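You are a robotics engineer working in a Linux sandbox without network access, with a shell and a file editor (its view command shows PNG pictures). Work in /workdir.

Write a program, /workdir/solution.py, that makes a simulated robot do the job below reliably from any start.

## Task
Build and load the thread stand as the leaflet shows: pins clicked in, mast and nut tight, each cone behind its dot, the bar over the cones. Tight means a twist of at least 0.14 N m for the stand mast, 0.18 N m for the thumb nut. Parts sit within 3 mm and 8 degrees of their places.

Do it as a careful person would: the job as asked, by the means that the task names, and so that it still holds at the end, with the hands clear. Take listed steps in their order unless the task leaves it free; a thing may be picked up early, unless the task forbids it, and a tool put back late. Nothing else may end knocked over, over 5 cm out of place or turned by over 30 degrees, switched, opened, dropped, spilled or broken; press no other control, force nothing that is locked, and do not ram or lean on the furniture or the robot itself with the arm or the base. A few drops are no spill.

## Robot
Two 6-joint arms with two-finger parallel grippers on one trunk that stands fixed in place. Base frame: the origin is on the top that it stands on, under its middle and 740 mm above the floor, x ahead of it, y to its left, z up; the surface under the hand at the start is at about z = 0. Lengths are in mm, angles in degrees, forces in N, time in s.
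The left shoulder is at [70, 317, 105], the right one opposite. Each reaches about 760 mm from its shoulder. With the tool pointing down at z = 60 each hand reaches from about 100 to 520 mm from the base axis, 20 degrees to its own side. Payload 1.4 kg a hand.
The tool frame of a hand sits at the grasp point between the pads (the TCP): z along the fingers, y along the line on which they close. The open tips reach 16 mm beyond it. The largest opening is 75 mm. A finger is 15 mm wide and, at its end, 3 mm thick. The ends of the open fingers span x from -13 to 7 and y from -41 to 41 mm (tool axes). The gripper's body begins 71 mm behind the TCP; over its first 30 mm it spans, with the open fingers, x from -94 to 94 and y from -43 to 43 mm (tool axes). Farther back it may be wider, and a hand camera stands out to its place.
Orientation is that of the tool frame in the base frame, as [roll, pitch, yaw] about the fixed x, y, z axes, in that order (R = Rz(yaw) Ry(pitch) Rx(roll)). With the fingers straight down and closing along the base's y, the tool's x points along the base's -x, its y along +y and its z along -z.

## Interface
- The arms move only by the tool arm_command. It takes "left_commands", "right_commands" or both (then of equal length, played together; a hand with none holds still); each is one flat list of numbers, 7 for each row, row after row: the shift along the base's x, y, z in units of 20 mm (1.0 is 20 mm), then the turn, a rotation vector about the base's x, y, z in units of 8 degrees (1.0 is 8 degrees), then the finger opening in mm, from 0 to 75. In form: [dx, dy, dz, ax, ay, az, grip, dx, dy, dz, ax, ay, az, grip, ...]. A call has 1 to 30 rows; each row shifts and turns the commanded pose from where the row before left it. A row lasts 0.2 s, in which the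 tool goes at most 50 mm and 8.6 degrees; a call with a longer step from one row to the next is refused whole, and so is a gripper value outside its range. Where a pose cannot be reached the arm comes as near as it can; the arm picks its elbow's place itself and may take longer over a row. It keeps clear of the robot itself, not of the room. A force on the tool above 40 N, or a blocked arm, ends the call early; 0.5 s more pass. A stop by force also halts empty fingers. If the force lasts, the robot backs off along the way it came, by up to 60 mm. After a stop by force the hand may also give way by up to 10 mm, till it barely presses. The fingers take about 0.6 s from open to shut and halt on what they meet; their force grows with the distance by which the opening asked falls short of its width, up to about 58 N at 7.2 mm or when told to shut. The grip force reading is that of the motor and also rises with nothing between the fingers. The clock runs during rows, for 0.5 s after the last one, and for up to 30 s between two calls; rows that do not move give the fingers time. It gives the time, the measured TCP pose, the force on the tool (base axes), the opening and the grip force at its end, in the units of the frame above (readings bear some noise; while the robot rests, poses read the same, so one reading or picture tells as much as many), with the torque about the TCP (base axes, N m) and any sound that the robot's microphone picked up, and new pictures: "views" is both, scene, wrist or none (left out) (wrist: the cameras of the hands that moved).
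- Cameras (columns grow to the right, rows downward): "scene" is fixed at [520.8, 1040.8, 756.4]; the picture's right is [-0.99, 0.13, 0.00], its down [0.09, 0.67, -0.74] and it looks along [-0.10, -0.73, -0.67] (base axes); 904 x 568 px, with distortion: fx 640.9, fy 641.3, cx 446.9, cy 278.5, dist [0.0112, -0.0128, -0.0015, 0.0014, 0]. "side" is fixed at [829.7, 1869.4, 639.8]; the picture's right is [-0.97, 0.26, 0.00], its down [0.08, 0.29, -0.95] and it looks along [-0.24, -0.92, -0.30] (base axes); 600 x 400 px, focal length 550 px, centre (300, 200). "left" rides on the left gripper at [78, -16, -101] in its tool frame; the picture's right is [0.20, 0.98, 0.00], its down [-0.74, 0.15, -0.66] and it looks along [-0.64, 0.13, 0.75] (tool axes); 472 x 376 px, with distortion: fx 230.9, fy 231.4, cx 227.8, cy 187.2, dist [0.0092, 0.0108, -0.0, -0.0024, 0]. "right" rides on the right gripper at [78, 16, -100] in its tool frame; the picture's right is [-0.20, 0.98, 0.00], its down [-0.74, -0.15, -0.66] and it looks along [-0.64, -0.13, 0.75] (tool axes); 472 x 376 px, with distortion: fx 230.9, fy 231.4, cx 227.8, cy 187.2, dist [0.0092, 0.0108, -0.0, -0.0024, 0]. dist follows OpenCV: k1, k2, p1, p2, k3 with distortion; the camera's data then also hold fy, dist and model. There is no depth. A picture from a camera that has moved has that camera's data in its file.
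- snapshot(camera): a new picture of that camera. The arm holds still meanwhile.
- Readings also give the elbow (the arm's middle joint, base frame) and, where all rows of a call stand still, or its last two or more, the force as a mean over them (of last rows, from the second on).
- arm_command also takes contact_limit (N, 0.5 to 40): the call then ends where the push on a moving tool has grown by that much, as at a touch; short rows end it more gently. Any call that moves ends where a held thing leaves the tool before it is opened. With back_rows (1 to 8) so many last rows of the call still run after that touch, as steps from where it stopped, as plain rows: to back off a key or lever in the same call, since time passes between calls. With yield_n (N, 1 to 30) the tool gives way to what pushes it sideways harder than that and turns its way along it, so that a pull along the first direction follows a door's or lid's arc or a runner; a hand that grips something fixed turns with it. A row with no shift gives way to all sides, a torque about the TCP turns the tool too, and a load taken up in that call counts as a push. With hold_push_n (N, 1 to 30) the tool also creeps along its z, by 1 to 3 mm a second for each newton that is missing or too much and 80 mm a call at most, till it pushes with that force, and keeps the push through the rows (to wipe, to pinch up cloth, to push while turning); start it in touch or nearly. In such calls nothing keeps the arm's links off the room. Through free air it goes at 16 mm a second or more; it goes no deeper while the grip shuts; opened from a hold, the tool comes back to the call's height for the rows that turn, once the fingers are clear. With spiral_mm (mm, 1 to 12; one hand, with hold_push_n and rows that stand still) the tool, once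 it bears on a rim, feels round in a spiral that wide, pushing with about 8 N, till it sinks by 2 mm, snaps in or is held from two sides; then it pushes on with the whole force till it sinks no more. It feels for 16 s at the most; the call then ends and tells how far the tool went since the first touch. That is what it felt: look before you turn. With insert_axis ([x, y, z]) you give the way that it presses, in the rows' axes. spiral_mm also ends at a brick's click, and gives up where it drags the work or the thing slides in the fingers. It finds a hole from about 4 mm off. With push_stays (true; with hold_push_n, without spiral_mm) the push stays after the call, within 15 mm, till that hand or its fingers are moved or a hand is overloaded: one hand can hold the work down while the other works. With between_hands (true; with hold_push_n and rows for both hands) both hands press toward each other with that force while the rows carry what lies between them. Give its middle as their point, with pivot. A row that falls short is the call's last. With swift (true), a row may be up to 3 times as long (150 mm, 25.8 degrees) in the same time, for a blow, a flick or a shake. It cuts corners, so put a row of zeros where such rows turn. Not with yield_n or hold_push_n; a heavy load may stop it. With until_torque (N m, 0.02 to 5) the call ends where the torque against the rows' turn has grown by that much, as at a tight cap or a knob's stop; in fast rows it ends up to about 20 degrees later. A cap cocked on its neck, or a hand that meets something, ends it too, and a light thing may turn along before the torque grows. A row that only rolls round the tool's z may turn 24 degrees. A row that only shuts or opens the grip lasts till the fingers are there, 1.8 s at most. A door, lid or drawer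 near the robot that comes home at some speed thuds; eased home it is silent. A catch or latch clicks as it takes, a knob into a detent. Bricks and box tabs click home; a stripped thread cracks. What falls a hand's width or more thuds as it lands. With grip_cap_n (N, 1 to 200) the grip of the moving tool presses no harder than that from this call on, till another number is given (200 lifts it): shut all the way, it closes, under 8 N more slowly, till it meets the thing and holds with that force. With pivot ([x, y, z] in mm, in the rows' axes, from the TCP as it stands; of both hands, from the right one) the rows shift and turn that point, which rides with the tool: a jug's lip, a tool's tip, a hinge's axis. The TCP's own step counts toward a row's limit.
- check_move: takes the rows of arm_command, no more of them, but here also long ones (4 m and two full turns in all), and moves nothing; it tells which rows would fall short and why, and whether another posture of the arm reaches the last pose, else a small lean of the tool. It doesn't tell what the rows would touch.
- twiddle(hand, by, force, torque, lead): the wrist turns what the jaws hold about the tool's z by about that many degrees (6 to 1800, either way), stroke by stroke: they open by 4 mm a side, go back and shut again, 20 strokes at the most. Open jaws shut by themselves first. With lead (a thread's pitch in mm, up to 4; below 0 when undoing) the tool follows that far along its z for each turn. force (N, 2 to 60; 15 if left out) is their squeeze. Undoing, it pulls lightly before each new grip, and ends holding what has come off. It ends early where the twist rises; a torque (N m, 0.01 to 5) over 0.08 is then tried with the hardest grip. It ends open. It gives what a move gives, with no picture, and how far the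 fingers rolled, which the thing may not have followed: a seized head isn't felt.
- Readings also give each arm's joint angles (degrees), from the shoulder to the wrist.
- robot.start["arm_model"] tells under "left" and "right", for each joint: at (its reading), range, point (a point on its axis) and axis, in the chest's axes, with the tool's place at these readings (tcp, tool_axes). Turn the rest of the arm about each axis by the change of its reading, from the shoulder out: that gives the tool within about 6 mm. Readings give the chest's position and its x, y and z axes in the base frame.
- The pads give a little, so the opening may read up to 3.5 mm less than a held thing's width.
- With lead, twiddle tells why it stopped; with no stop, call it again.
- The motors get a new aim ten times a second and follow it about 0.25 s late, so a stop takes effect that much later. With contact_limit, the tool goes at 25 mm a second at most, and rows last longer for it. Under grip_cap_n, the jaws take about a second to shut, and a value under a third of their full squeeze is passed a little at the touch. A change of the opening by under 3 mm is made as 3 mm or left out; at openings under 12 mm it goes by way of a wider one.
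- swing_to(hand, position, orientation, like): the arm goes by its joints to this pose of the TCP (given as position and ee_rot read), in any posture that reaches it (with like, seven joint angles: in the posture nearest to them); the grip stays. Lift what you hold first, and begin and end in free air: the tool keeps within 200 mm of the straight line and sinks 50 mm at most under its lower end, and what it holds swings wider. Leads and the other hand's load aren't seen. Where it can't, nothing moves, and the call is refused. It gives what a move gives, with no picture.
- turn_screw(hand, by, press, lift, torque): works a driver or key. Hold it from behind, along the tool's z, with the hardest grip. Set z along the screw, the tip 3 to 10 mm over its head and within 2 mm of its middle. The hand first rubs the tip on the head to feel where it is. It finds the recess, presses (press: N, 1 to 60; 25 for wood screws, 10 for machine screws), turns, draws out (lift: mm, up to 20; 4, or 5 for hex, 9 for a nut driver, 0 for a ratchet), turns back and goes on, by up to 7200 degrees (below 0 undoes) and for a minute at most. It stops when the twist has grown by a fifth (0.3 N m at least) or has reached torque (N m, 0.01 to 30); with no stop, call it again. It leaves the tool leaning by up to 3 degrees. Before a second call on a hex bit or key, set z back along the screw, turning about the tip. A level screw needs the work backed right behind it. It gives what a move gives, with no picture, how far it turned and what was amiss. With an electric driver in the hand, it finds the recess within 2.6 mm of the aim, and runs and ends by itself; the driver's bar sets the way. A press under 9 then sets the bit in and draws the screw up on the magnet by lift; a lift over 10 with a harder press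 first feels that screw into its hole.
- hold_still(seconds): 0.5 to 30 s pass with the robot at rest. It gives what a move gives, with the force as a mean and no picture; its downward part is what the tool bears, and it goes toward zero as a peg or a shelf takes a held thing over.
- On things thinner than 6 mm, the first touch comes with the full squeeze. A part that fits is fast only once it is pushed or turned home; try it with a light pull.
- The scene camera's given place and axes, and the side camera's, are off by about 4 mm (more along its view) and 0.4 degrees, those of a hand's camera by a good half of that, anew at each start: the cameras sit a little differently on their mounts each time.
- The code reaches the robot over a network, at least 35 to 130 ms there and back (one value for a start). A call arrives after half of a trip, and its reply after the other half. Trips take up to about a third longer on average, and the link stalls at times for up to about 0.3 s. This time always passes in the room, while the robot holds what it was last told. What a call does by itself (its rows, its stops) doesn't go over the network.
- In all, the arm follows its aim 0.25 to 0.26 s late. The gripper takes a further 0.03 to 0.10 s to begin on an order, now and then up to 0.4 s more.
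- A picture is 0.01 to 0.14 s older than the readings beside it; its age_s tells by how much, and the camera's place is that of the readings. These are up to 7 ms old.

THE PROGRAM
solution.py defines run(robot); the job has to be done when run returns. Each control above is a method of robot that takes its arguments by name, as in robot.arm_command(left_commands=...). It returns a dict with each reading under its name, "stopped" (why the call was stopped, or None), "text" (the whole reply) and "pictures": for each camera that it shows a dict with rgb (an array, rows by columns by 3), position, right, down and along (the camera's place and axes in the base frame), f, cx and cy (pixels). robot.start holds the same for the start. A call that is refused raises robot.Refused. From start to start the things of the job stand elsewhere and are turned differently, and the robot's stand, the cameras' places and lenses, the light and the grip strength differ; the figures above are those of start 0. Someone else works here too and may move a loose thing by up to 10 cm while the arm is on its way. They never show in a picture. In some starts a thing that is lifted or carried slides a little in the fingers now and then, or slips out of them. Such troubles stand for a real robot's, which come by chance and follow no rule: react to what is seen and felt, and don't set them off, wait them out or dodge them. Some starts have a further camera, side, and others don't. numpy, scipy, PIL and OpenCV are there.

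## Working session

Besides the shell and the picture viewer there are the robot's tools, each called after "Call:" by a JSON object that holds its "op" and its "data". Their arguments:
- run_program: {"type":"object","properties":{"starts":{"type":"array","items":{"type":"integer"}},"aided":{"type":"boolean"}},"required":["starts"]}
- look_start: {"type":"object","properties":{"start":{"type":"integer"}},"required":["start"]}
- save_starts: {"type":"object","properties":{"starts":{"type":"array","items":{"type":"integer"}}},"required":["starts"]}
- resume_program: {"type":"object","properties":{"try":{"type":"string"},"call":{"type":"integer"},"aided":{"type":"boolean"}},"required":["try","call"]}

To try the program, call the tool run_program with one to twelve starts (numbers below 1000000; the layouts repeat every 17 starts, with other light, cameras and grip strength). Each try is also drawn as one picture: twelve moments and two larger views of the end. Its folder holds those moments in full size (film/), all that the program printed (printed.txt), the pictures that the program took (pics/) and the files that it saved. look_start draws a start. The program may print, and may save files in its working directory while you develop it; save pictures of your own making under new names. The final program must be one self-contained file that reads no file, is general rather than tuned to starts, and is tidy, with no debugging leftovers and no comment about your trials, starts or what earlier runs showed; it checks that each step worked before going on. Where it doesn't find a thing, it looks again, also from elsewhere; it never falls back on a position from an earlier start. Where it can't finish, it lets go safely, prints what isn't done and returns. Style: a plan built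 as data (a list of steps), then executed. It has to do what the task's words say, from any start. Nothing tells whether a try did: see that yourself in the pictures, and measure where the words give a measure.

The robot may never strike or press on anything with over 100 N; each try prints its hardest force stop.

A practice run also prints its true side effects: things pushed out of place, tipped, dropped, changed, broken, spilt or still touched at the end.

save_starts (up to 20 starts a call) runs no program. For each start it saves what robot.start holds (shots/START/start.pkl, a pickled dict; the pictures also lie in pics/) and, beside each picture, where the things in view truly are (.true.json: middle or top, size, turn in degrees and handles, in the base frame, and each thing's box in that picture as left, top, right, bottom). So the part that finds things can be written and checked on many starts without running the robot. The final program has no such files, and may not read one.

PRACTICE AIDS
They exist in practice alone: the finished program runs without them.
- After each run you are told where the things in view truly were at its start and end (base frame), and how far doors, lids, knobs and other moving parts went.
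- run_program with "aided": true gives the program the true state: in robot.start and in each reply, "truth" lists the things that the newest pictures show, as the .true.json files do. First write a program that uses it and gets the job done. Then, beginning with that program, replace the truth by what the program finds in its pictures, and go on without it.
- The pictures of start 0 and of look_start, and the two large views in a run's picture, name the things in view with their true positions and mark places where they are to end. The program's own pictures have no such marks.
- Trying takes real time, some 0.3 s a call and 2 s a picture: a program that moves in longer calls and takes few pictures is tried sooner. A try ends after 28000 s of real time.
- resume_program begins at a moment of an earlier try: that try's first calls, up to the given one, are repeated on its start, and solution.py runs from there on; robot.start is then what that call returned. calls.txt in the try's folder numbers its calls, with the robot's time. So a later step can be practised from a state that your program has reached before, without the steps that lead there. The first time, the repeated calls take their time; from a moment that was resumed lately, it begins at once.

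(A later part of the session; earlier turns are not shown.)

```bash
cd /workdir && ls dev/src && wc -l dev/src/*.py && cat tmp/e12.py && cat dev/build.py
```

```text
00_head.py
10_kin.py
20_shapes.py
30_belief.py
40_vision.py
45_find.py
50_world.py
60_move.py
65_survey.py
70_grasp.py
80_hands.py
85_fasten.py
90_plan.py
   114 dev/src/00_head.py
   128 dev/src/10_kin.py
   175 dev/src/20_shapes.py
   191 dev/src/30_belief.py
   275 dev/src/40_vision.py
    99 dev/src/45_find.py
   226 dev/src/50_world.py
   283 dev/src/60_move.py
   119 dev/src/65_survey.py
   156 dev/src/70_grasp.py
   149 dev/src/80_hands.py
   139 dev/src/85_fasten.py
   173 dev/src/90_plan.py
  2227 total
import traceback
def run(robot):
    if 'STATE' in globals():
        w,x=restore(robot)
        if not hasattr(w,'done'):
            w.sounds='';w.lost=None;w.carry=None;w.busy=w.arms['left'];w.placed={};w.done=set(PLAN[:x['k']])
            for a in w.arms.values(): a.refuge=None;a.joints.parent=a.joints.base
            for t in w.all('holder'): t.value[2,3]=BOSS_TOP
    else:
        r=Log(robot);w=r.w=Job(r)
    try: w.execute(PLAN)
    except Exception as e:
        note('FAIL',traceback.format_exc());print('FAIL',repr(e))
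"""build.py [experiment.py [checkpoint file]] | final"""
import glob,sys,re
src=''.join(open(f).read() for f in sorted(glob.glob('/workdir/dev/src/*.py')))
log=open('/workdir/dev/log.py').read()
open('/workdir/dev/sol.py','w').write(src+log)
if sys.argv[1:]==['final']:
    open('/workdir/solution.py','w').write(''.join(l for l in src.splitlines(True) if not l.rstrip().endswith('# DBG')).rstrip()+'\n')
elif len(sys.argv)>1:
    state=''
    if len(sys.argv)>2: state=f"STATE_N={re.search(r'cp(\d+)',sys.argv[2])[1]}\nSTATE='{open(sys.argv[2]).read()}'\n"
    open('/workdir/solution.py','w').write(src+log+open(sys.argv[1]).read()+state)
```

```bash
cd /workdir && cat dev/src/00_head.py dev/src/90_plan.py
```

```text
"""Build and load the thread stand as its leaflet shows.

One Kalman filter holds the places of all things and the errors of the arms and cameras; it is
updated by fitting the outlines of the things to every picture. The plan is a list of steps. Each
step picks a part, carries it on a collision-free path, homes in by sight, fits it and checks it.
Lengths are in mm, angles in degrees (rotation vectors in radians), forces in N.
"""
import contextlib
import itertools
import re  # DBG
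from dataclasses import dataclass

import cv2
import numpy as np
from scipy.sparse.csgraph import dijkstra
from scipy.spatial.distance import cdist
from scipy.spatial.transform import Rotation

UP = np.array([0.0, 0.0, 1.0])
DEG = np.pi / 180


class Trouble(Exception):
    """A part of a step did not work out."""


class Astray(Trouble):
    """A thing is not where it was believed to be."""

    def __init__(self, thing):
        super().__init__(f"the {thing.name} is not where it was")
        self.thing = thing


class Slipped(Trouble):
    """The held thing has left the fingers."""

    def __init__(self, thing):
        super().__init__(f"the {thing.name} has slipped out of the fingers")
        self.thing = thing


# ---------------------------------------------------------------- rigid motions

def rot(vector):
    return cv2.Rodrigues(np.array(vector, float))[0]


def rotvec(R):
    return Rotation.from_matrix(R).as_rotvec()


def norm(v):
    return np.linalg.norm(v, axis=-1)


def unit(v):
    return v / (norm(v)[..., None] + 1e-12)


def pose(p=(0, 0, 0), R=None, yaw=0.0):
    T = np.eye(4)
    T[:3, :3] = rot(UP * yaw * DEG) if R is None else R
    T[:3, 3] = p
    return T


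def inv(T):
    return pose(-T[:3, :3].T @ T[:3, 3], T[:3, :3].T)


def carry(T, points):
    return np.asarray(points, float) @ T[:3, :3].T + T[:3, 3]


def shifted(T, by):
    return pose(T[:3, 3] + by, T[:3, :3])


def turned(T, vector, about):
    R = rot(vector)
    return pose(about + R @ (T[:3, 3] - about), R @ T[:3, :3])


def blend(A, B, t):
    turn = rot(t * rotvec(B[:3, :3] @ A[:3, :3].T))
    return pose(A[:3, 3] + t * (B[:3, 3] - A[:3, 3]), turn @ A[:3, :3])


def angle_between(A, B):
    return norm(rotvec(B[:3, :3] @ A[:3, :3].T)) / DEG


def bearing(v):
    return np.arctan2(v[1], v[0]) / DEG


def towards(heading):
    return np.array([np.cos(heading * DEG), np.sin(heading * DEG), 0.0])


def wrap(angle, period=360):
    return (angle + period / 2) % period - period / 2


def tilt_of(T):
    return np.arccos(np.clip(T[2, 2], -1, 1)) / DEG


def tool_pose(p, heading, pitch):
    """The fingers close along a level line and lean from straight down towards the heading."""
    return pose(p, rot(UP * heading * DEG) @ rot((0, -pitch * DEG, 0)) @ np.diag([-1.0, 1, -1]))


# ---------------------------------------------------------------- the plan

@dataclass(frozen=True)
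class Step:
    """A part and its place on the plate."""
    kind: str
    foot: tuple  # in the plate's frame
    mouth: float  # how far above its place the part meets what guides it there
    fastening: str = None
    dot: int = None  # the dot whose colour the part has to have

    def __str__(self):
        return f"the {self.kind} at {self.foot[1]:.0f} mm along the row"


PIN_FOOT, FLANGE = 16.0, 4.0
PIN_TOP, BAR_FOOT = PIN_FOOT + PIN_LENGTH, BOSS_TOP + MAST_SHOULDER
PLAN = [
    Step("mast", (ROW_X, 0, BOSS_TOP), STUD_TOP - BOSS_TOP, "screw"),
    *(Step("pin", (ROW_X, y, PIN_FOOT), BOSS_TOP - PIN_FOOT, "click") for y in STATIONS),
    *(Step("holder", (ROW_X, y, BOSS_TOP), PIN_TOP - BOSS_TOP) for y in STATIONS),
    *(Step("cone", (ROW_X, STATIONS[k], BOSS_TOP + FLANGE), PIN_TOP - BOSS_TOP - FLANGE, "centre", k)
      for k in (1, 2, 0, 3)),
    Step("bar", (ROW_X, 0, BAR_FOOT), MAST_LENGTH - MAST_SHOULDER, "swivel"),
    Step("nut", (ROW_X, 0, BAR_FOOT + 10), MAST_LENGTH - MAST_SHOULDER - 10, "screw"),
    Step("cushion", (RING_X, 0, PLATE_TOP), 7.2),
]
HOVER = 16.0


ATTEMPTS = 8


class Job(Builder):
    """Carries out the plan."""

    def __init__(self, robot):
        super().__init__(robot)
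        self.carry, self.source = None, None  # the carry under way, and where its thing came from
        self.placed, self.done = {}, set()  # the part at each step's place, and the finished steps

    def seat_reaches(self, step, thing):
        yaws = range(0, 180, 15) if step.fastening == "swivel" else [0]
        places = [Fixed(self.plate, self.plate.pose() @ pose(step.foot, yaw=yaw)) for yaw in yaws]
        return puts(self, thing, places, step.mouth + HOVER, 30 * (step.fastening == "screw"))

    def choose(self, step, later):
        """The carry for a step that leaves the best ones for the later steps of its kind; if none
        is good, the first carry of a relay."""
        colour = None if step.dot is None else self.dots[step.dot]
        parts = [t for t in self.all(step.kind, colour) if t.parent is not self.plate]
        steps = [step] + [s for s in later if (s.kind, s.dot) == (step.kind, step.dot)]
        seats = [self.seat_reaches(s, parts[0]) for s in steps]
        carries = [[best_carry(part, reach, seat) for seat in seats]
                   for part, reach in ((part, takes(self, part, part)) for part in parts)]
        order = max(itertools.permutations(carries),
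                    key=lambda rows: sum(np.clip(row[k].merit, -8, 9) for k, row in enumerate(rows)))
        direct = order[0][0]
        if direct.merit < 0 and direct.thing.parent is self.table:
            merit, first = relay(self, direct.thing, seats[0])
            if merit > direct.merit + 3:
                return first
        if direct.merit < -20:
            raise Trouble(f"no arm can bring the {direct.thing.name} to its place")
        return direct

    def pick_up(self, step, later):
        self.review()
        self.carry = carry = self.choose(step, later)
        self.source = Fixed(carry.thing.parent, carry.thing.pose())
        note("CARRY", carry.thing.name, carry.merit, carry.take.arm.side, carry.take.lean, carry.take.spin, carry.put.spin, carry.put.place.pose())  # DBG
        self.take(carry.thing, carry.take)

    def set_down(self, reach, thing):
        self.bring(reach, 25)
        self.lower(reach)
        self.settle_in(reach, 0, spread(3, 0.1, 0.03, 2))
        self.let_go(reach, thing)

    def mount(self, step, reach, thing):
        self.bring(reach, step.mouth + HOVER)
        self.sounds = ""
        self.enter(reach, step.mouth)
        self.lower(reach)
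        if step.fastening == "click":
            self.click(reach)
        if step.fastening == "centre":
            self.centre(reach)
        height = self.offset(reach)[2] if step.fastening == "screw" else 0
        play = 1.2 if step.fastening == "centre" else 0.4
        self.settle_in(reach, height, spread(play, 1.5, 0.5, 3 * bool(thing.shape.slabs)))
        self.placed[step] = thing
        if step.fastening == "screw":
            self.screw(reach, thing, step.foot[2])
        view = self.let_go(reach, thing)
        note("MOUNTED", thing.name, thing.value, "%d/%.2f" % view.support.get(thing))  # DBG

    def perform(self, step, later):
        """Do a step, or what is left of it."""
        if step in self.placed and step.fastening == "screw":
            thing = self.placed[step]
            reach = max(self.seat_reaches(step, thing), key=lambda r: r.merit)
            self.grasp(thing, reach)
            self.screw(reach, thing, step.foot[2])
            self.let_go(reach, thing)
        while step not in self.placed:
            if self.carry and self.carry.put.arm.held:
                self.second_opinion(self.carry.put)
            else:
                self.pick_up(step, later)
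            if self.carry.put.place.parent is self.plate:
                self.mount(step, self.carry.put, self.carry.thing)
            else:
                self.set_down(self.carry.put, self.carry.thing)
        if step.fastening == "swivel":
            checkpoint(self)  # DBG
            self.swivel(self.placed[step])
        self.done.add(step)

    def recover(self, step, trouble):
        """Get the hand into free air, and find what has gone astray."""
        note("TROUBLE", trouble)  # DBG
        arm = self.busy
        if isinstance(trouble, Slipped):
            trouble.thing.hand_over(self.table)
            arm.held, self.lost = None, trouble.thing
        self.back_off(arm)
        if isinstance(trouble, Astray):
            thing = trouble.thing
            self.lost = self.rack if thing.parent is self.rack else thing
        if self.lost:
            guesses = [place for place in (self.source, self.carry.put.place)
                       if self.lost is self.carry.thing and place.parent is not self.table]
            thing, before = self.lost, self.lost.at()
            self.seek(thing, guesses)
            if isinstance(trouble, Astray) and norm(thing.at() - before) < 4:
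                trouble.thing.plainness *= 0.6

    def achieve(self, step, later):
        trouble = None
        for _ in range(ATTEMPTS):
            try:
                if trouble:
                    self.recover(step, trouble)
                return self.perform(step, later)
            except Trouble as new:
                trouble = new
        raise trouble

    def stand_back(self):
        for arm in self.arms.values():
            with contextlib.suppress(Trouble):
                self.make_way(arm, self.other(arm), self.other(arm).q)

    def execute(self, plan):
        try:
            if not self.plate:  # DBG
                self.survey()  # DBG
            for k, step in enumerate(plan):
                if step in self.done:  # DBG
                    continue  # DBG
                checkpoint(self)  # DBG
                self.achieve(step, plan[k + 1:])
        except Trouble as trouble:
            note("GIVING UP", trouble)  # DBG
            print(f"Giving up: {trouble}.")
        self.stand_back()
        undone = [str(step) for step in plan if step not in self.done]
        print("Not done: " + "; ".join(undone) if undone else "The thread stand is built and loaded.")


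def run(robot):
    Job(robot).execute(PLAN)
```

```bash
cd /workdir && cat dev/src/50_world.py dev/src/60_move.py
```

```text
# ---------------------------------------------------------------- the robot and its surroundings

LOOSE = [("holder", None)] * 4 + [("cone", c) for c in THREAD_COLOURS] \
    + [("bar", None), ("nut", None), ("cushion", None)]
IN_RACK = [("mast", pose((0, RACK_MAST, RACK_FLOOR)), spread(0.6, 0.1, 0.7))] \
    + [("pin", pose((0, y, RACK_FLOOR)), spread(0.5, 0.1, 1)) for y in RACK_PINS]
LEAFLET_ON_EASEL = pose((-55, 0, 130), rot((0, -60 * DEG, 0)))


class Arm:
    """An arm's read joint angles (q), those it was told (aim), and where its tool truly is."""

    def __init__(self, belief, side, start):
        self.side, self.held, self.grip, self.parked = side, None, OPEN, False
        self.spin = 0.0  # from which side of the held thing the hand reaches
        self.refuge = None  # the pose in free air from which the hand went to its work
        self.joints = Joints(belief, side)
        self.read(start)
        self.tool = Frame(belief, self.joints, pose(), spread(1, 1, 0.3, 0.3))
        mount = inv(self.joints.pose()) @ camera_pose(start["pictures"][side])
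        self.camera = Frame(belief, self.tool, mount, spread(2, 3.5, 0.25, 0.25))
        self.aim = self.q.copy()
        self.lag, self.way, self.doubt = FRICTION_LAG.copy(), np.zeros(6), 1.0

    def angles_in(self, reply):
        R = Rotation.from_euler("xyz", reply[f"{self.side}_ee_rot"], degrees=True).as_matrix()
        q = inverse(self.side, pose(reply[f"{self.side}_position"], R))[0]
        coarse = np.delete(reply[f"{self.side}_joint angles"], 2)
        return q if np.abs(q - coarse).max() < 1.5 else coarse

    def read(self, reply):
        self.q, self.gap = self.angles_in(reply), reply[f"{self.side}_finger_gap"]
        self.force = np.array(reply[f"{self.side}_force"])
        self.torque = np.array(reply[f"{self.side}_torque"])
        self.joints.update(self.q)

    def angles_for(self, T):
        """The readings at which the tool truly is at these poses."""
        T = inv(self.joints.base.value) @ T @ inv(self.tool.value)
        return inverse(self.side, T) - self.joints.error()

    def tool_at(self, q):
        T = forward(self.side, q + self.joints.error())[0]
        return self.joints.base.value @ T @ self.tool.value

    def give(self, q, push):
        """How far the joints give way when the TCP presses down with a force."""
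        T, points, axes = (a[0] for a in forward(self.side, q + self.joints.error()))
        return push * np.cross(T[:3, 3] - points, axes)[:, 2] / 1000 / STIFFNESS

    def learn(self, miss, way, moved):
        """Adapt to the sag and friction that made the joints miss their goal; the more so, the
        farther they have moved."""
        self.doubt += 0.06 + min(moved / 25, 1)
        self.doubt /= self.doubt + 1
        self.aim = self.aim - self.doubt * miss * np.abs(way)
        self.lag = np.clip(self.lag + 0.07 * miss * way, 0.6 * FRICTION_LAG, 1.8 * FRICTION_LAG)

    def balls_at(self, q, hand):
        """The given balls of the hand followed by those of the links, for rows of readings."""
        T, points, axes = forward(self.side, q + self.joints.error())
        T = self.joints.base.value @ T @ self.tool.value
        points += (carry(self.joints.base.value, points) - points) * np.c_[[0, 0, 0.5, 1, 1, 1]]
        centres = hand[:, :3] @ T[:, :3, :3].transpose(0, 2, 1) + T[:, None, :3, 3]
        radii = np.broadcast_to(hand[:, 3:], (len(T), len(hand), 1))
        return np.concatenate([np.dstack([centres, radii]), link_balls(points, axes, self.side)], 1)

    def balls(self):
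        return np.vstack([self.balls_at(self.q, hand_balls(self.side, self.gap))[0],
                          foot_balls(self.side)])


class World:
    """Keeps track of the robot and the things from readings and pictures."""

    def __init__(self, robot):
        self.robot, self.belief, self.sounds, start = robot, Belief(), "", robot.start
        self.arms = {side: Arm(self.belief, side, start) for side in SIGN}
        self.table = Frame(self.belief, None, pose(), spread(12, yaw=0.6))
        self.scene = Frame(self.belief, self.table, camera_pose(start["pictures"]["scene"]),
                           spread(4, 7, 0.4, 0.4))
        self.gains = {name: np.ones(3) for name in start["pictures"]}
        self.things, self.plate, self.rack, self.dots, self.lost = [], None, None, None, None
        for side, arm in self.arms.items():
            view = self.view(side, start["pictures"][side])
            fit(self.belief, view, [Fingers(arm.tool, arm.gap)], [])

    def call(self, control, **arguments):
        reply = getattr(self.robot, control)(**arguments)
        self.sounds += str(reply.get("heard", ""))
        if "left_position" in reply:
            for arm in self.arms.values():
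                arm.read(reply)
        return reply

    def other(self, arm):
        return self.arms["left" if arm.side == "right" else "right"]

    def all(self, kind, colour=None):
        return [t for t in self.things if t.kind == kind and t.colour == colour]

    def add(self, kind, parent, value, sigma, colour=None):
        self.things.append(Thing(self.belief, kind, parent, value, sigma, colour))
        return self.things[-1]

    def view(self, name, picture):
        arm = self.arms.get(name)
        balls = np.vstack([POLE_BALLS] + [a.balls() for a in self.arms.values() if a is not arm])
        view = View(picture, arm.camera if arm else self.scene, balls)
        if arm:
            view.covered = view.silhouette(carry(arm.tool.pose(), piece)
                                           for piece in hand_outlines(name, arm.gap))
        self.gains[name] = view.balance(self.gains[name])
        return view

    def look(self, name, picture=None):
        """Take a picture and learn from it; view.support tells how well each thing fitted."""
        picture = picture or self.call("snapshot", camera=name)["pictures"][name]
        view = self.view(name, picture)
        for thing in self.things:
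            if thing.parent is self.table:
                self.belief.loosen(thing.index, spread(0.1, yaw=0.03))
        self.match(view, [t for t in self.things if t.kind != "easel" and t is not self.lost], 0.4)
        if name in self.arms:
            if self.arms[name].held:
                self.follow_slide(view, self.arms[name])
            view.camera = Fixed(self.table, view.pose())
        note("look", name, view)  # DBG
        return view

    def follow_slide(self, view, arm):
        """Take the held thing to have slid in the fingers if that suits the picture clearly better."""
        thing = arm.held
        for sigma, gain in ((spread(z=7), 0.05), (spread(2, 6, 3, 3 * bool(thing.shape.slabs)), 0.14)):
            saved, (count, share) = self.belief.save(), view.support[thing]
            needed, points = share + gain, count * share + 2.5
            before = thing.value  # DBG
            self.belief.loosen(thing.index, sigma)
            self.centre_in_hand(arm)
            (count, share), = fit(self.belief, view, [thing], self.things, needed)
            if share >= needed and count * share > points:
                note("SLID", thing.name, view.support[thing][1], share, inv(before) @ thing.value)  # DBG
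                view.support[thing] = count, share
            else:
                self.belief.restore(saved)

    def centre_in_hand(self, arm):
        """Learn that the pads hold the thing midway between them and square to them."""
        thing = arm.held
        pinch = carry(inv(thing.value), (0, 0, 0))
        points = [(0, 0, pinch[2] - 40), (0, 0, pinch[2] + 40)]
        if thing.shape.slabs:
            points += [(0, 40, pinch[2])]
        across = thing.value[1, :3]
        slopes = np.zeros((len(points), len(self.belief.cov)))
        slopes[:, thing.index] = [np.r_[across, np.cross(p, across)] for p in points]
        self.belief.observe(slopes, -carry(thing.value, points)[:, 1], 0.4)

    def match(self, view, group, needed, leeway=1000.0):
        support = fit(self.belief, view, group, self.things, needed, leeway) if group else []
        view.support.update(zip(group, support))
        return support

    def trial(self, views, group, needed=0.55, leeway=10.0):
        """Fit a group to views; returns its number of visible outline points and the share of
        them that lie on edges, both counted over the views that show it best."""
        ranked = sorted(views, key=lambda view: -len(Edges(view, group, self.things)))[:3]
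        for view in ranked:
            self.match(view, group, needed, leeway)
        support = [s for view in ranked for s in Edges(view, group, self.things).support()]
        count = sum(n for n, _ in support)
        return count, sum(n * share for n, share in support) / max(count, 1)

    def best_of(self, views, group, poses, needed=0.62, enough=0.85):
        """Move the first of a group to that one of the poses from which the group fits best."""
        best, kept, saved = needed, None, self.belief.save()
        for T in poses:
            group[0].put(self.table, inv(self.table.pose()) @ T,
                         spread(40, 0.1, 0.03, 4 * bool(group[0].shape.slabs)))
            count, share = self.trial(views, group)
            if count >= 25 and share > best:
                best, kept = share, self.belief.save()
            self.belief.restore(saved)
            if best > enough:
                break
        if kept:
            self.belief.restore(kept)
        return kept is not None

    def vacant(self, T, group):
        """Whether a thing could stand at T without cutting into others or the robot's feet."""
        point = carry(T, [(0, 0, 4)])
        feet = np.vstack([POLE_BALLS[:1], *(foot_balls(side)[:1] for side in SIGN)])
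        return (norm(feet[:, :2] - point[:, :2]) > 60).all() and all(
            other.shape.distance(carry(inv(other.pose()), point))[0] > 8
            for other in self.things if other not in group)

    def locate(self, views, thing, within=np.inf):
        """Look for a thing on the table; it keeps its old place if it is not found."""
        group = [thing] + [t for t in self.things if t.rides_on(thing)]
        search = Search(views, [t for t in self.things if t not in group])
        if thing.kind == "rack":
            return self.best_of(views, group, search.racks(), 0.5, 0.65)
        poses = [T for T in search.places(thing.kind, thing.colour)
                 if self.vacant(T, group) and norm(T[:2, 3] - thing.at()[:2]) < within]
        if thing.kind == "plate":
            poses = [T @ pose(yaw=yaw) for T in poses[:2] for yaw in (0, 180)]
            return self.best_of(views, group, poses, 0.65, 1)
        return self.best_of(views, group, poses[:5])

    def discover(self, views, kind, colour=None, riders=()):
        """Add a thing, with those that ride on it, if the views show one."""
        count = len(self.things)
        thing = self.add(kind, self.table, pose((0, 0, -500)), spread(), colour)
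        for rider, value, sigma in riders:
            self.add(rider, thing, value, sigma)
        if self.locate(views, thing):
            return thing
        while len(self.things) > count:
            gone = self.things.pop()
            for view in views:
                view.support.pop(gone, None)
            self.belief.drop_last()
        return None


# ---------------------------------------------------------------- keeping clear

BACK_OF_TABLE = 350.0  # in the plate's frame
TRAVEL_MARGIN = 18.0


class Space:
    """The room that one arm has with its fingers at some gap. With work (a thing and a pose for it),
    the empty hand is at that thing, and its fingertips may come close to what lies under it."""

    def __init__(self, world, arm, gap, floor=0.0, alone=False, work=None):
        self.arm, self.floor = arm, floor
        self.hand, poses = hand_balls(arm.side, gap), {t: t.pose() for t in world.things}
        if work:
            poses.update([work])
        elif arm.held:
            balls = arm.held.shape.balls()
            balls[:, :3] = carry(arm.held.value, balls[:, :3])
            self.hand = np.vstack([self.hand, balls])
            del poses[arm.held]
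        self.slack = np.r_[(self.hand[:, 2] > -10) * 9.0 * bool(work), np.zeros(LINK_BALLS)]
        self.solids = [(inv(T), t.shape, bool(work) and t.shape.distance(
            carry(inv(T), [work[1][:3, 3]]))[0] < 15) for t, T in poses.items()]
        self.back = inv(world.plate.pose())[0] if world.plate else np.zeros(4)
        other = world.other(arm)
        self.robot = np.vstack([POLE_BALLS, foot_balls(other.side) if alone else other.balls()])

    def clearance(self, q):
        """The least distance from anything, for rows of readings; -99 where out of range."""
        q = np.atleast_2d(q)
        out, valid = np.full(len(q), -99.0), joint_margin(q) > 1.5
        if not valid.any():
            return out
        balls = self.arm.balls_at(q[valid], self.hand)
        centres, radii = balls[..., :3].reshape(-1, 3), balls[..., 3].ravel()
        slack = np.tile(self.slack, len(balls))
        gaps = np.minimum(centres[:, 2] + slack,
                          BACK_OF_TABLE - centres @ self.back[:3] - self.back[3])
        for to_local, shape, under in self.solids:
            local = carry(to_local, centres)
            near = ((local[:, 2] < shape.height + radii + 40)
                    & (norm(local[:, :2]) < shape.radius + radii + 40))
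            if near.any():
                gaps[near] = np.minimum(gaps[near], shape.distance(local[near]) + under * slack[near])
        gaps = (gaps - radii).reshape(len(balls), -1)
        count = len(self.hand)
        hand = balls[:, :count]
        low = (hand[..., 2] - hand[..., 3] + self.slack[:count]).min(1) - self.floor
        outer = np.concatenate([hand[:, ::3], balls[:, count - 1:]], 1)
        apart = cdist(outer[..., :3].reshape(-1, 3), self.robot[:, :3]) - self.robot[:, 3]
        apart = (apart.min(1).reshape(len(balls), -1) - outer[..., 3]).min(1) - 12
        foot = np.broadcast_to(foot_balls(self.arm.side), (len(balls), 2, 4))
        own = np.concatenate([balls[:, -10:], foot], 1)
        inner = (norm(hand[:, :, None, :3] - own[:, None, :, :3]) - hand[:, :, None, 3]
                 - own[:, None, :, 3]).min((1, 2))
        out[valid] = np.min([gaps.min(1), low, apart, inner], 0)
        return out

    def marks(self, q):
        """A few points of the arm, side by side, whose shift measures the length of a move."""
        balls = self.arm.balls_at(q, np.array([(0, 0, 0, 0), (80, 0, -100, 0), (0, 60, -60, 0)]))
        return balls[:, [0, 1, 2, 5], :3].reshape(len(balls), -1) / 2

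    def passable(self, a, b, margin, ends=(99, 99)):
        """Whether the straight way in joint space is clear; near tight ends less will do."""
        length = norm(np.diff(self.marks(np.linspace(a, b, 5)), axis=0)).sum()
        t = np.linspace(0, 1, 3 + int(length / 9))
        needed = np.minimum(margin, np.minimum(ends[0] - 1 + 0.12 * length * t,
                                               ends[1] - 1 + 0.12 * length * (1 - t)))
        q = a + t[:, None] * (b - a)
        return all((self.clearance(q[k::4]) > needed[k::4]).all() for k in (2, 0, 1, 3))

    def route(self, start, goal, rng, margin=TRAVEL_MARGIN):
        """The shortest clear chain of postures over a random road map, or None."""
        ends = self.clearance([start, goal])
        if self.passable(start, goal, margin, ends):
            return [goal]
        near = []
        for T in self.arm.tool_at(np.array([start, goal])):
            for k in range(70):
                by = rng.normal(size=3) * k * [0.8, 0.8, 0] + UP * rng.uniform(10, 50 + 2 * k)
                lean = -T[:3, 1] * rng.uniform(0, 0.5 * k) * DEG + UP * rng.normal() * k * 0.4 * DEG
                near.append(shifted(turned(T, lean, T[:3, 3]), by))
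        nodes = np.vstack([self.arm.angles_for(np.array(near)), postures(self.arm, rng, 250)])
        nodes = np.vstack([start, goal, nodes[self.clearance(nodes) > margin + 3]])
        ends = np.r_[ends, np.full(len(nodes), 99)]
        marks = self.marks(nodes)
        cost, clear = cdist(marks, marks) + 0.6 * cdist(nodes, nodes) + 25, set()
        cost *= 1 + cost / 3000
        for _ in range(500):
            length, before = dijkstra(cost, indices=1, return_predecessors=True)
            if not np.isfinite(length[0]):
                break
            chain = [0]
            while chain[-1] != 1:
                chain.append(before[chain[-1]])
            for a, b in zip(chain, chain[1:]):
                if (a, b) not in clear and not self.passable(*nodes[[a, b]], margin, ends[[a, b]]):
                    cost[a, b] = cost[b, a] = 0
                    break
                clear.add((a, b))
            else:
                return list(nodes[chain[1:]])
        return None


def postures(arm, rng, count, heights=(130, 380), reach=(170, 520)):
    """Random postures with the fingers' closing line level."""
    azimuth = -SIGN[arm.side] * rng.uniform(-75, 100, count)
    poses = [tool_pose(arm_base(arm.side) * [1, 1, 0] + rng.uniform(*reach) * towards(a)
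                       + UP * rng.uniform(*heights), a + rng.normal() * 35, rng.uniform(5, 65))
             for a in azimuth]
    q = arm.angles_for(np.array(poses))
    return q[(joint_margin(q) > 4) & (q[:, 1] > -40)]


# ---------------------------------------------------------------- moving

def rows_along(side, start, path, pace):
    """The angles at which the rows end that lead through a list of angles, easing in and out."""
    fine = np.vstack([start] + [np.linspace(a, b, 2 + int(np.abs(b - a).max() * 2))[1:]
                                for a, b in zip([start, *path], path)])
    T = forward(side, fine)[0]
    turns = Rotation.from_matrix(T[1:, :3, :3] @ T[:-1, :3, :3].transpose(0, 2, 1)).magnitude()
    steps = np.maximum(norm(np.diff(T[:, :3, 3], axis=0)), turns / DEG * 5.5)
    steps = np.maximum(steps, np.abs(np.diff(fine, axis=0)).max(1) * 4.5) + 1e-9
    way = np.r_[0, np.cumsum(steps)]
    middle = way[1:] - steps / 2
    speed = np.minimum(pace, np.sqrt(40 + 22 * np.minimum(middle, way[-1] - middle)))
    clock = np.r_[0, np.cumsum(steps / speed)]
    ticks = np.linspace(0, clock[-1], 2 + int(clock[-1]))[1:]
    return np.stack([np.interp(ticks, clock, angles) for angles in fine.T], 1)


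def commands(side, start, ends, grip):
    T = forward(side, np.vstack([start, ends]))[0]
    turns = Rotation.from_matrix(T[1:, :3, :3] @ T[:-1, :3, :3].transpose(0, 2, 1)).as_rotvec()
    rows = np.c_[np.diff(T[:, :3, 3], axis=0) / 20, turns / DEG / 8, np.full(len(ends), grip)]
    return {f"{side}_commands": rows.ravel().tolist()}


class Mover(World):
    """Moves the arms: along planned routes, along lines, and in fine steps."""

    def __init__(self, robot):
        super().__init__(robot)
        self.rng, self.busy = np.random.default_rng(0), self.arms["right"]

    def play(self, arm, ends, **options):
        """Command one row for each set of angles; returns why the robot stopped short, if it did."""
        self.busy = arm
        for k in range(0, len(ends), 30):
            part = ends[k:k + 30]
            reply = self.call("arm_command", **options, **commands(arm.side, arm.aim, part, arm.grip))
            arm.aim = part[-1]
            if reply["stopped"] or "out of reach" in reply["text"]:
                arm.aim = arm.q.copy()
                return reply["stopped"] or "out of reach"
        return None

    def proceed(self, arm, ends):
        stop = self.play(arm, ends)
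        if stop and arm.held and "left the tool" in stop:
            raise Slipped(arm.held)
        if stop:
            raise Trouble(f"the {arm.side} arm fell short ({stop})")

    def follow(self, arm, path, pace=40.0, push=None):
        """Go through a list of angles, leading each joint by the lag of its friction. With push,
        the hand is expected to bear on something, and presses down by that much."""
        aims, before, moved = [], arm.q, np.abs(path[-1] - arm.q).max()
        for q in path:
            way = np.sign(q - before) * (np.abs(q - before) > 0.04)
            arm.way, before = np.where(way, way, arm.way / 2), q
            aims.append(q + arm.lag * arm.way + arm.give(q, push or 0))
        self.proceed(arm, rows_along(arm.side, arm.aim, aims, pace))
        if push is None:
            arm.learn((path[-1] - arm.q).clip(-1.5, 1.5), way, moved)

    def set_grip(self, arm, gap, **options):
        arm.grip = float(np.clip(gap, 0, OPEN))
        self.play(arm, arm.aim[None], **options)

    def relax(self, arm):
        """Stop pressing and twisting."""
        arm.way = np.zeros(6)
        self.play(arm, rows_along(arm.side, arm.aim, [arm.q], 20))

    def line(self, arm, T):
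        """Readings along the straight line from the tool's pose to T."""
        start = arm.tool.pose()
        count = 1 + int(norm(T[:3, 3] - start[:3, 3]) / 10 + angle_between(start, T) / 4)
        q = arm.angles_for(np.array([blend(start, T, (k + 1) / count) for k in range(count)]))
        if joint_margin(q).min() < 0:
            raise Trouble(f"the {arm.side} arm cannot reach along its line")
        return q

    def steer(self, arm, T, pace=12.0, push=None):
        self.follow(arm, self.line(arm, T), pace, push)

    def alight(self, arm, T):
        """Come down to T with a run-up in every joint, so that their friction acts the same way
        each time, and as it will on the way further down."""
        q, above = arm.angles_for(np.array([T, shifted(T, 2 * UP)]))
        self.follow(arm, [above + 0.25 * np.sign(above - q), q], 7)

    def settle(self, arm, T, within, height):
        """Steer until the tool is that near to T, sideways and in height, or nearly so."""
        for leniency in np.linspace(1, 2.2, 9):
            miss = T[:3, 3] - arm.tool.at()
            note("  settle", miss, angle_between(T, arm.tool.pose()))  # DBG
            if max(norm(miss[:2]) / within, abs(miss[2]) / height,
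                   angle_between(T, arm.tool.pose()) / 2) < leniency:
                return
            self.steer(arm, T)
        raise Trouble(f"the {arm.side} hand does not get to its place")

    def travel(self, arm, goal, gap=None, floor=0.0):
        """Go to a posture by a clear route; the other arm makes way if it has to."""
        gap = arm.gap if gap is None else gap
        for attempt in range(4):
            space = Space(self, arm, max(gap, arm.gap), floor=floor)
            apart = Space(self, arm, max(gap, arm.gap), floor=floor, alone=True)
            if attempt == 1 or space.clearance(goal) < min(apart.clearance(goal)[0], 35):
                self.make_way(self.other(arm), arm, goal, floor)
                space = Space(self, arm, max(gap, arm.gap), floor=floor)
            path = space.route(arm.q, goal, self.rng, TRAVEL_MARGIN - 3 * attempt)
            if path:
                arm.parked, arm.refuge = False, None
                if not arm.held:
                    arm.grip = gap
                self.follow(arm, path, 28 if arm.held else 42)
                arm.refuge = arm.tool.pose()
                return
        raise Trouble(f"there is no clear way for the {arm.side} arm")

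    def make_way(self, arm, user, goal, floor=0.0):
        """Draw an arm back to a posture far from where the other one is and wants to be."""
        space = Space(self, arm, arm.gap, floor=floor)
        q = postures(arm, self.rng, 400, (240, 320), (170, 300))
        q = q[space.clearance(q) > TRAVEL_MARGIN + 12]
        wanted = user.balls_at(np.linspace(user.q, goal, 4), hand_balls(user.side, OPEN)[::6])
        mine = arm.balls_at(q, space.hand[::6])
        apart = cdist(mine[..., :3].reshape(-1, 3), wanted[..., :3].reshape(-1, 3))
        merit = apart.reshape(len(q), -1).min(1).clip(0, 330) - 0.6 * np.abs(q[:, 0] - 10) \
            - 0.4 * np.abs(q[:, 4] - 90) - 0.3 * np.abs(q[:, 5])
        for k in np.argsort(-merit)[:3]:
            path = space.route(arm.q, q[k], self.rng)
            if path:
                arm.refuge = None
                self.follow(arm, path)
                arm.parked = True
                return

    def rise(self, arm):
        """Lift a hand from its first pose to above all that stands on the table."""
        T, base = arm.tool.pose(), arm_base(arm.side)
        azimuth = bearing(T[:3, 3] - base)
        lifted = tool_pose(T[:3, 3] + 55 * UP, bearing(-T[:3, 0]), 18)
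        high = tool_pose(base * [1, 1, 0] + 290 * towards(azimuth) + 265 * UP, azimuth, 35)
        self.follow(arm, [*self.line(arm, lifted), arm.angles_for(high)[0]], 25)

    def vantage(self, arms, points, worth, floor=0.0):
        """The arm and posture from which a hand's camera sees the most worth of some points."""
        best = (0, None, None)
        for arm in arms:
            q = postures(arm, self.rng, 500, (max(floor, 60) + 30, 330), (150, 460))
            q = q[Space(self, arm, arm.gap, floor=floor).clearance(q) > TRAVEL_MARGIN + 4]
            for angles, T in zip(q, arm.tool_at(q) @ arm.camera.value):
                merit = worth @ sight(T, points) / (1 + norm(angles - arm.q) / 900)
                best = max(best, (merit, arm, angles), key=lambda entry: entry[0])
        return best[1:]


def sight(camera, points):
    """How well a hand's camera shows points, in the part of its picture clear of the fingers."""
    x, y, z = carry(inv(camera), points).T
    rays = points - camera[:3, 3]
    steep = np.clip(-unit(rays)[:, 2] / 0.6, 0, 1)
    return ((np.abs(x) < 0.9 * z) & (y > -0.7 * z) & (y < -0.2 * z)) * steep \
        * np.clip(380 / norm(rays), 0, 1) ** 2
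```

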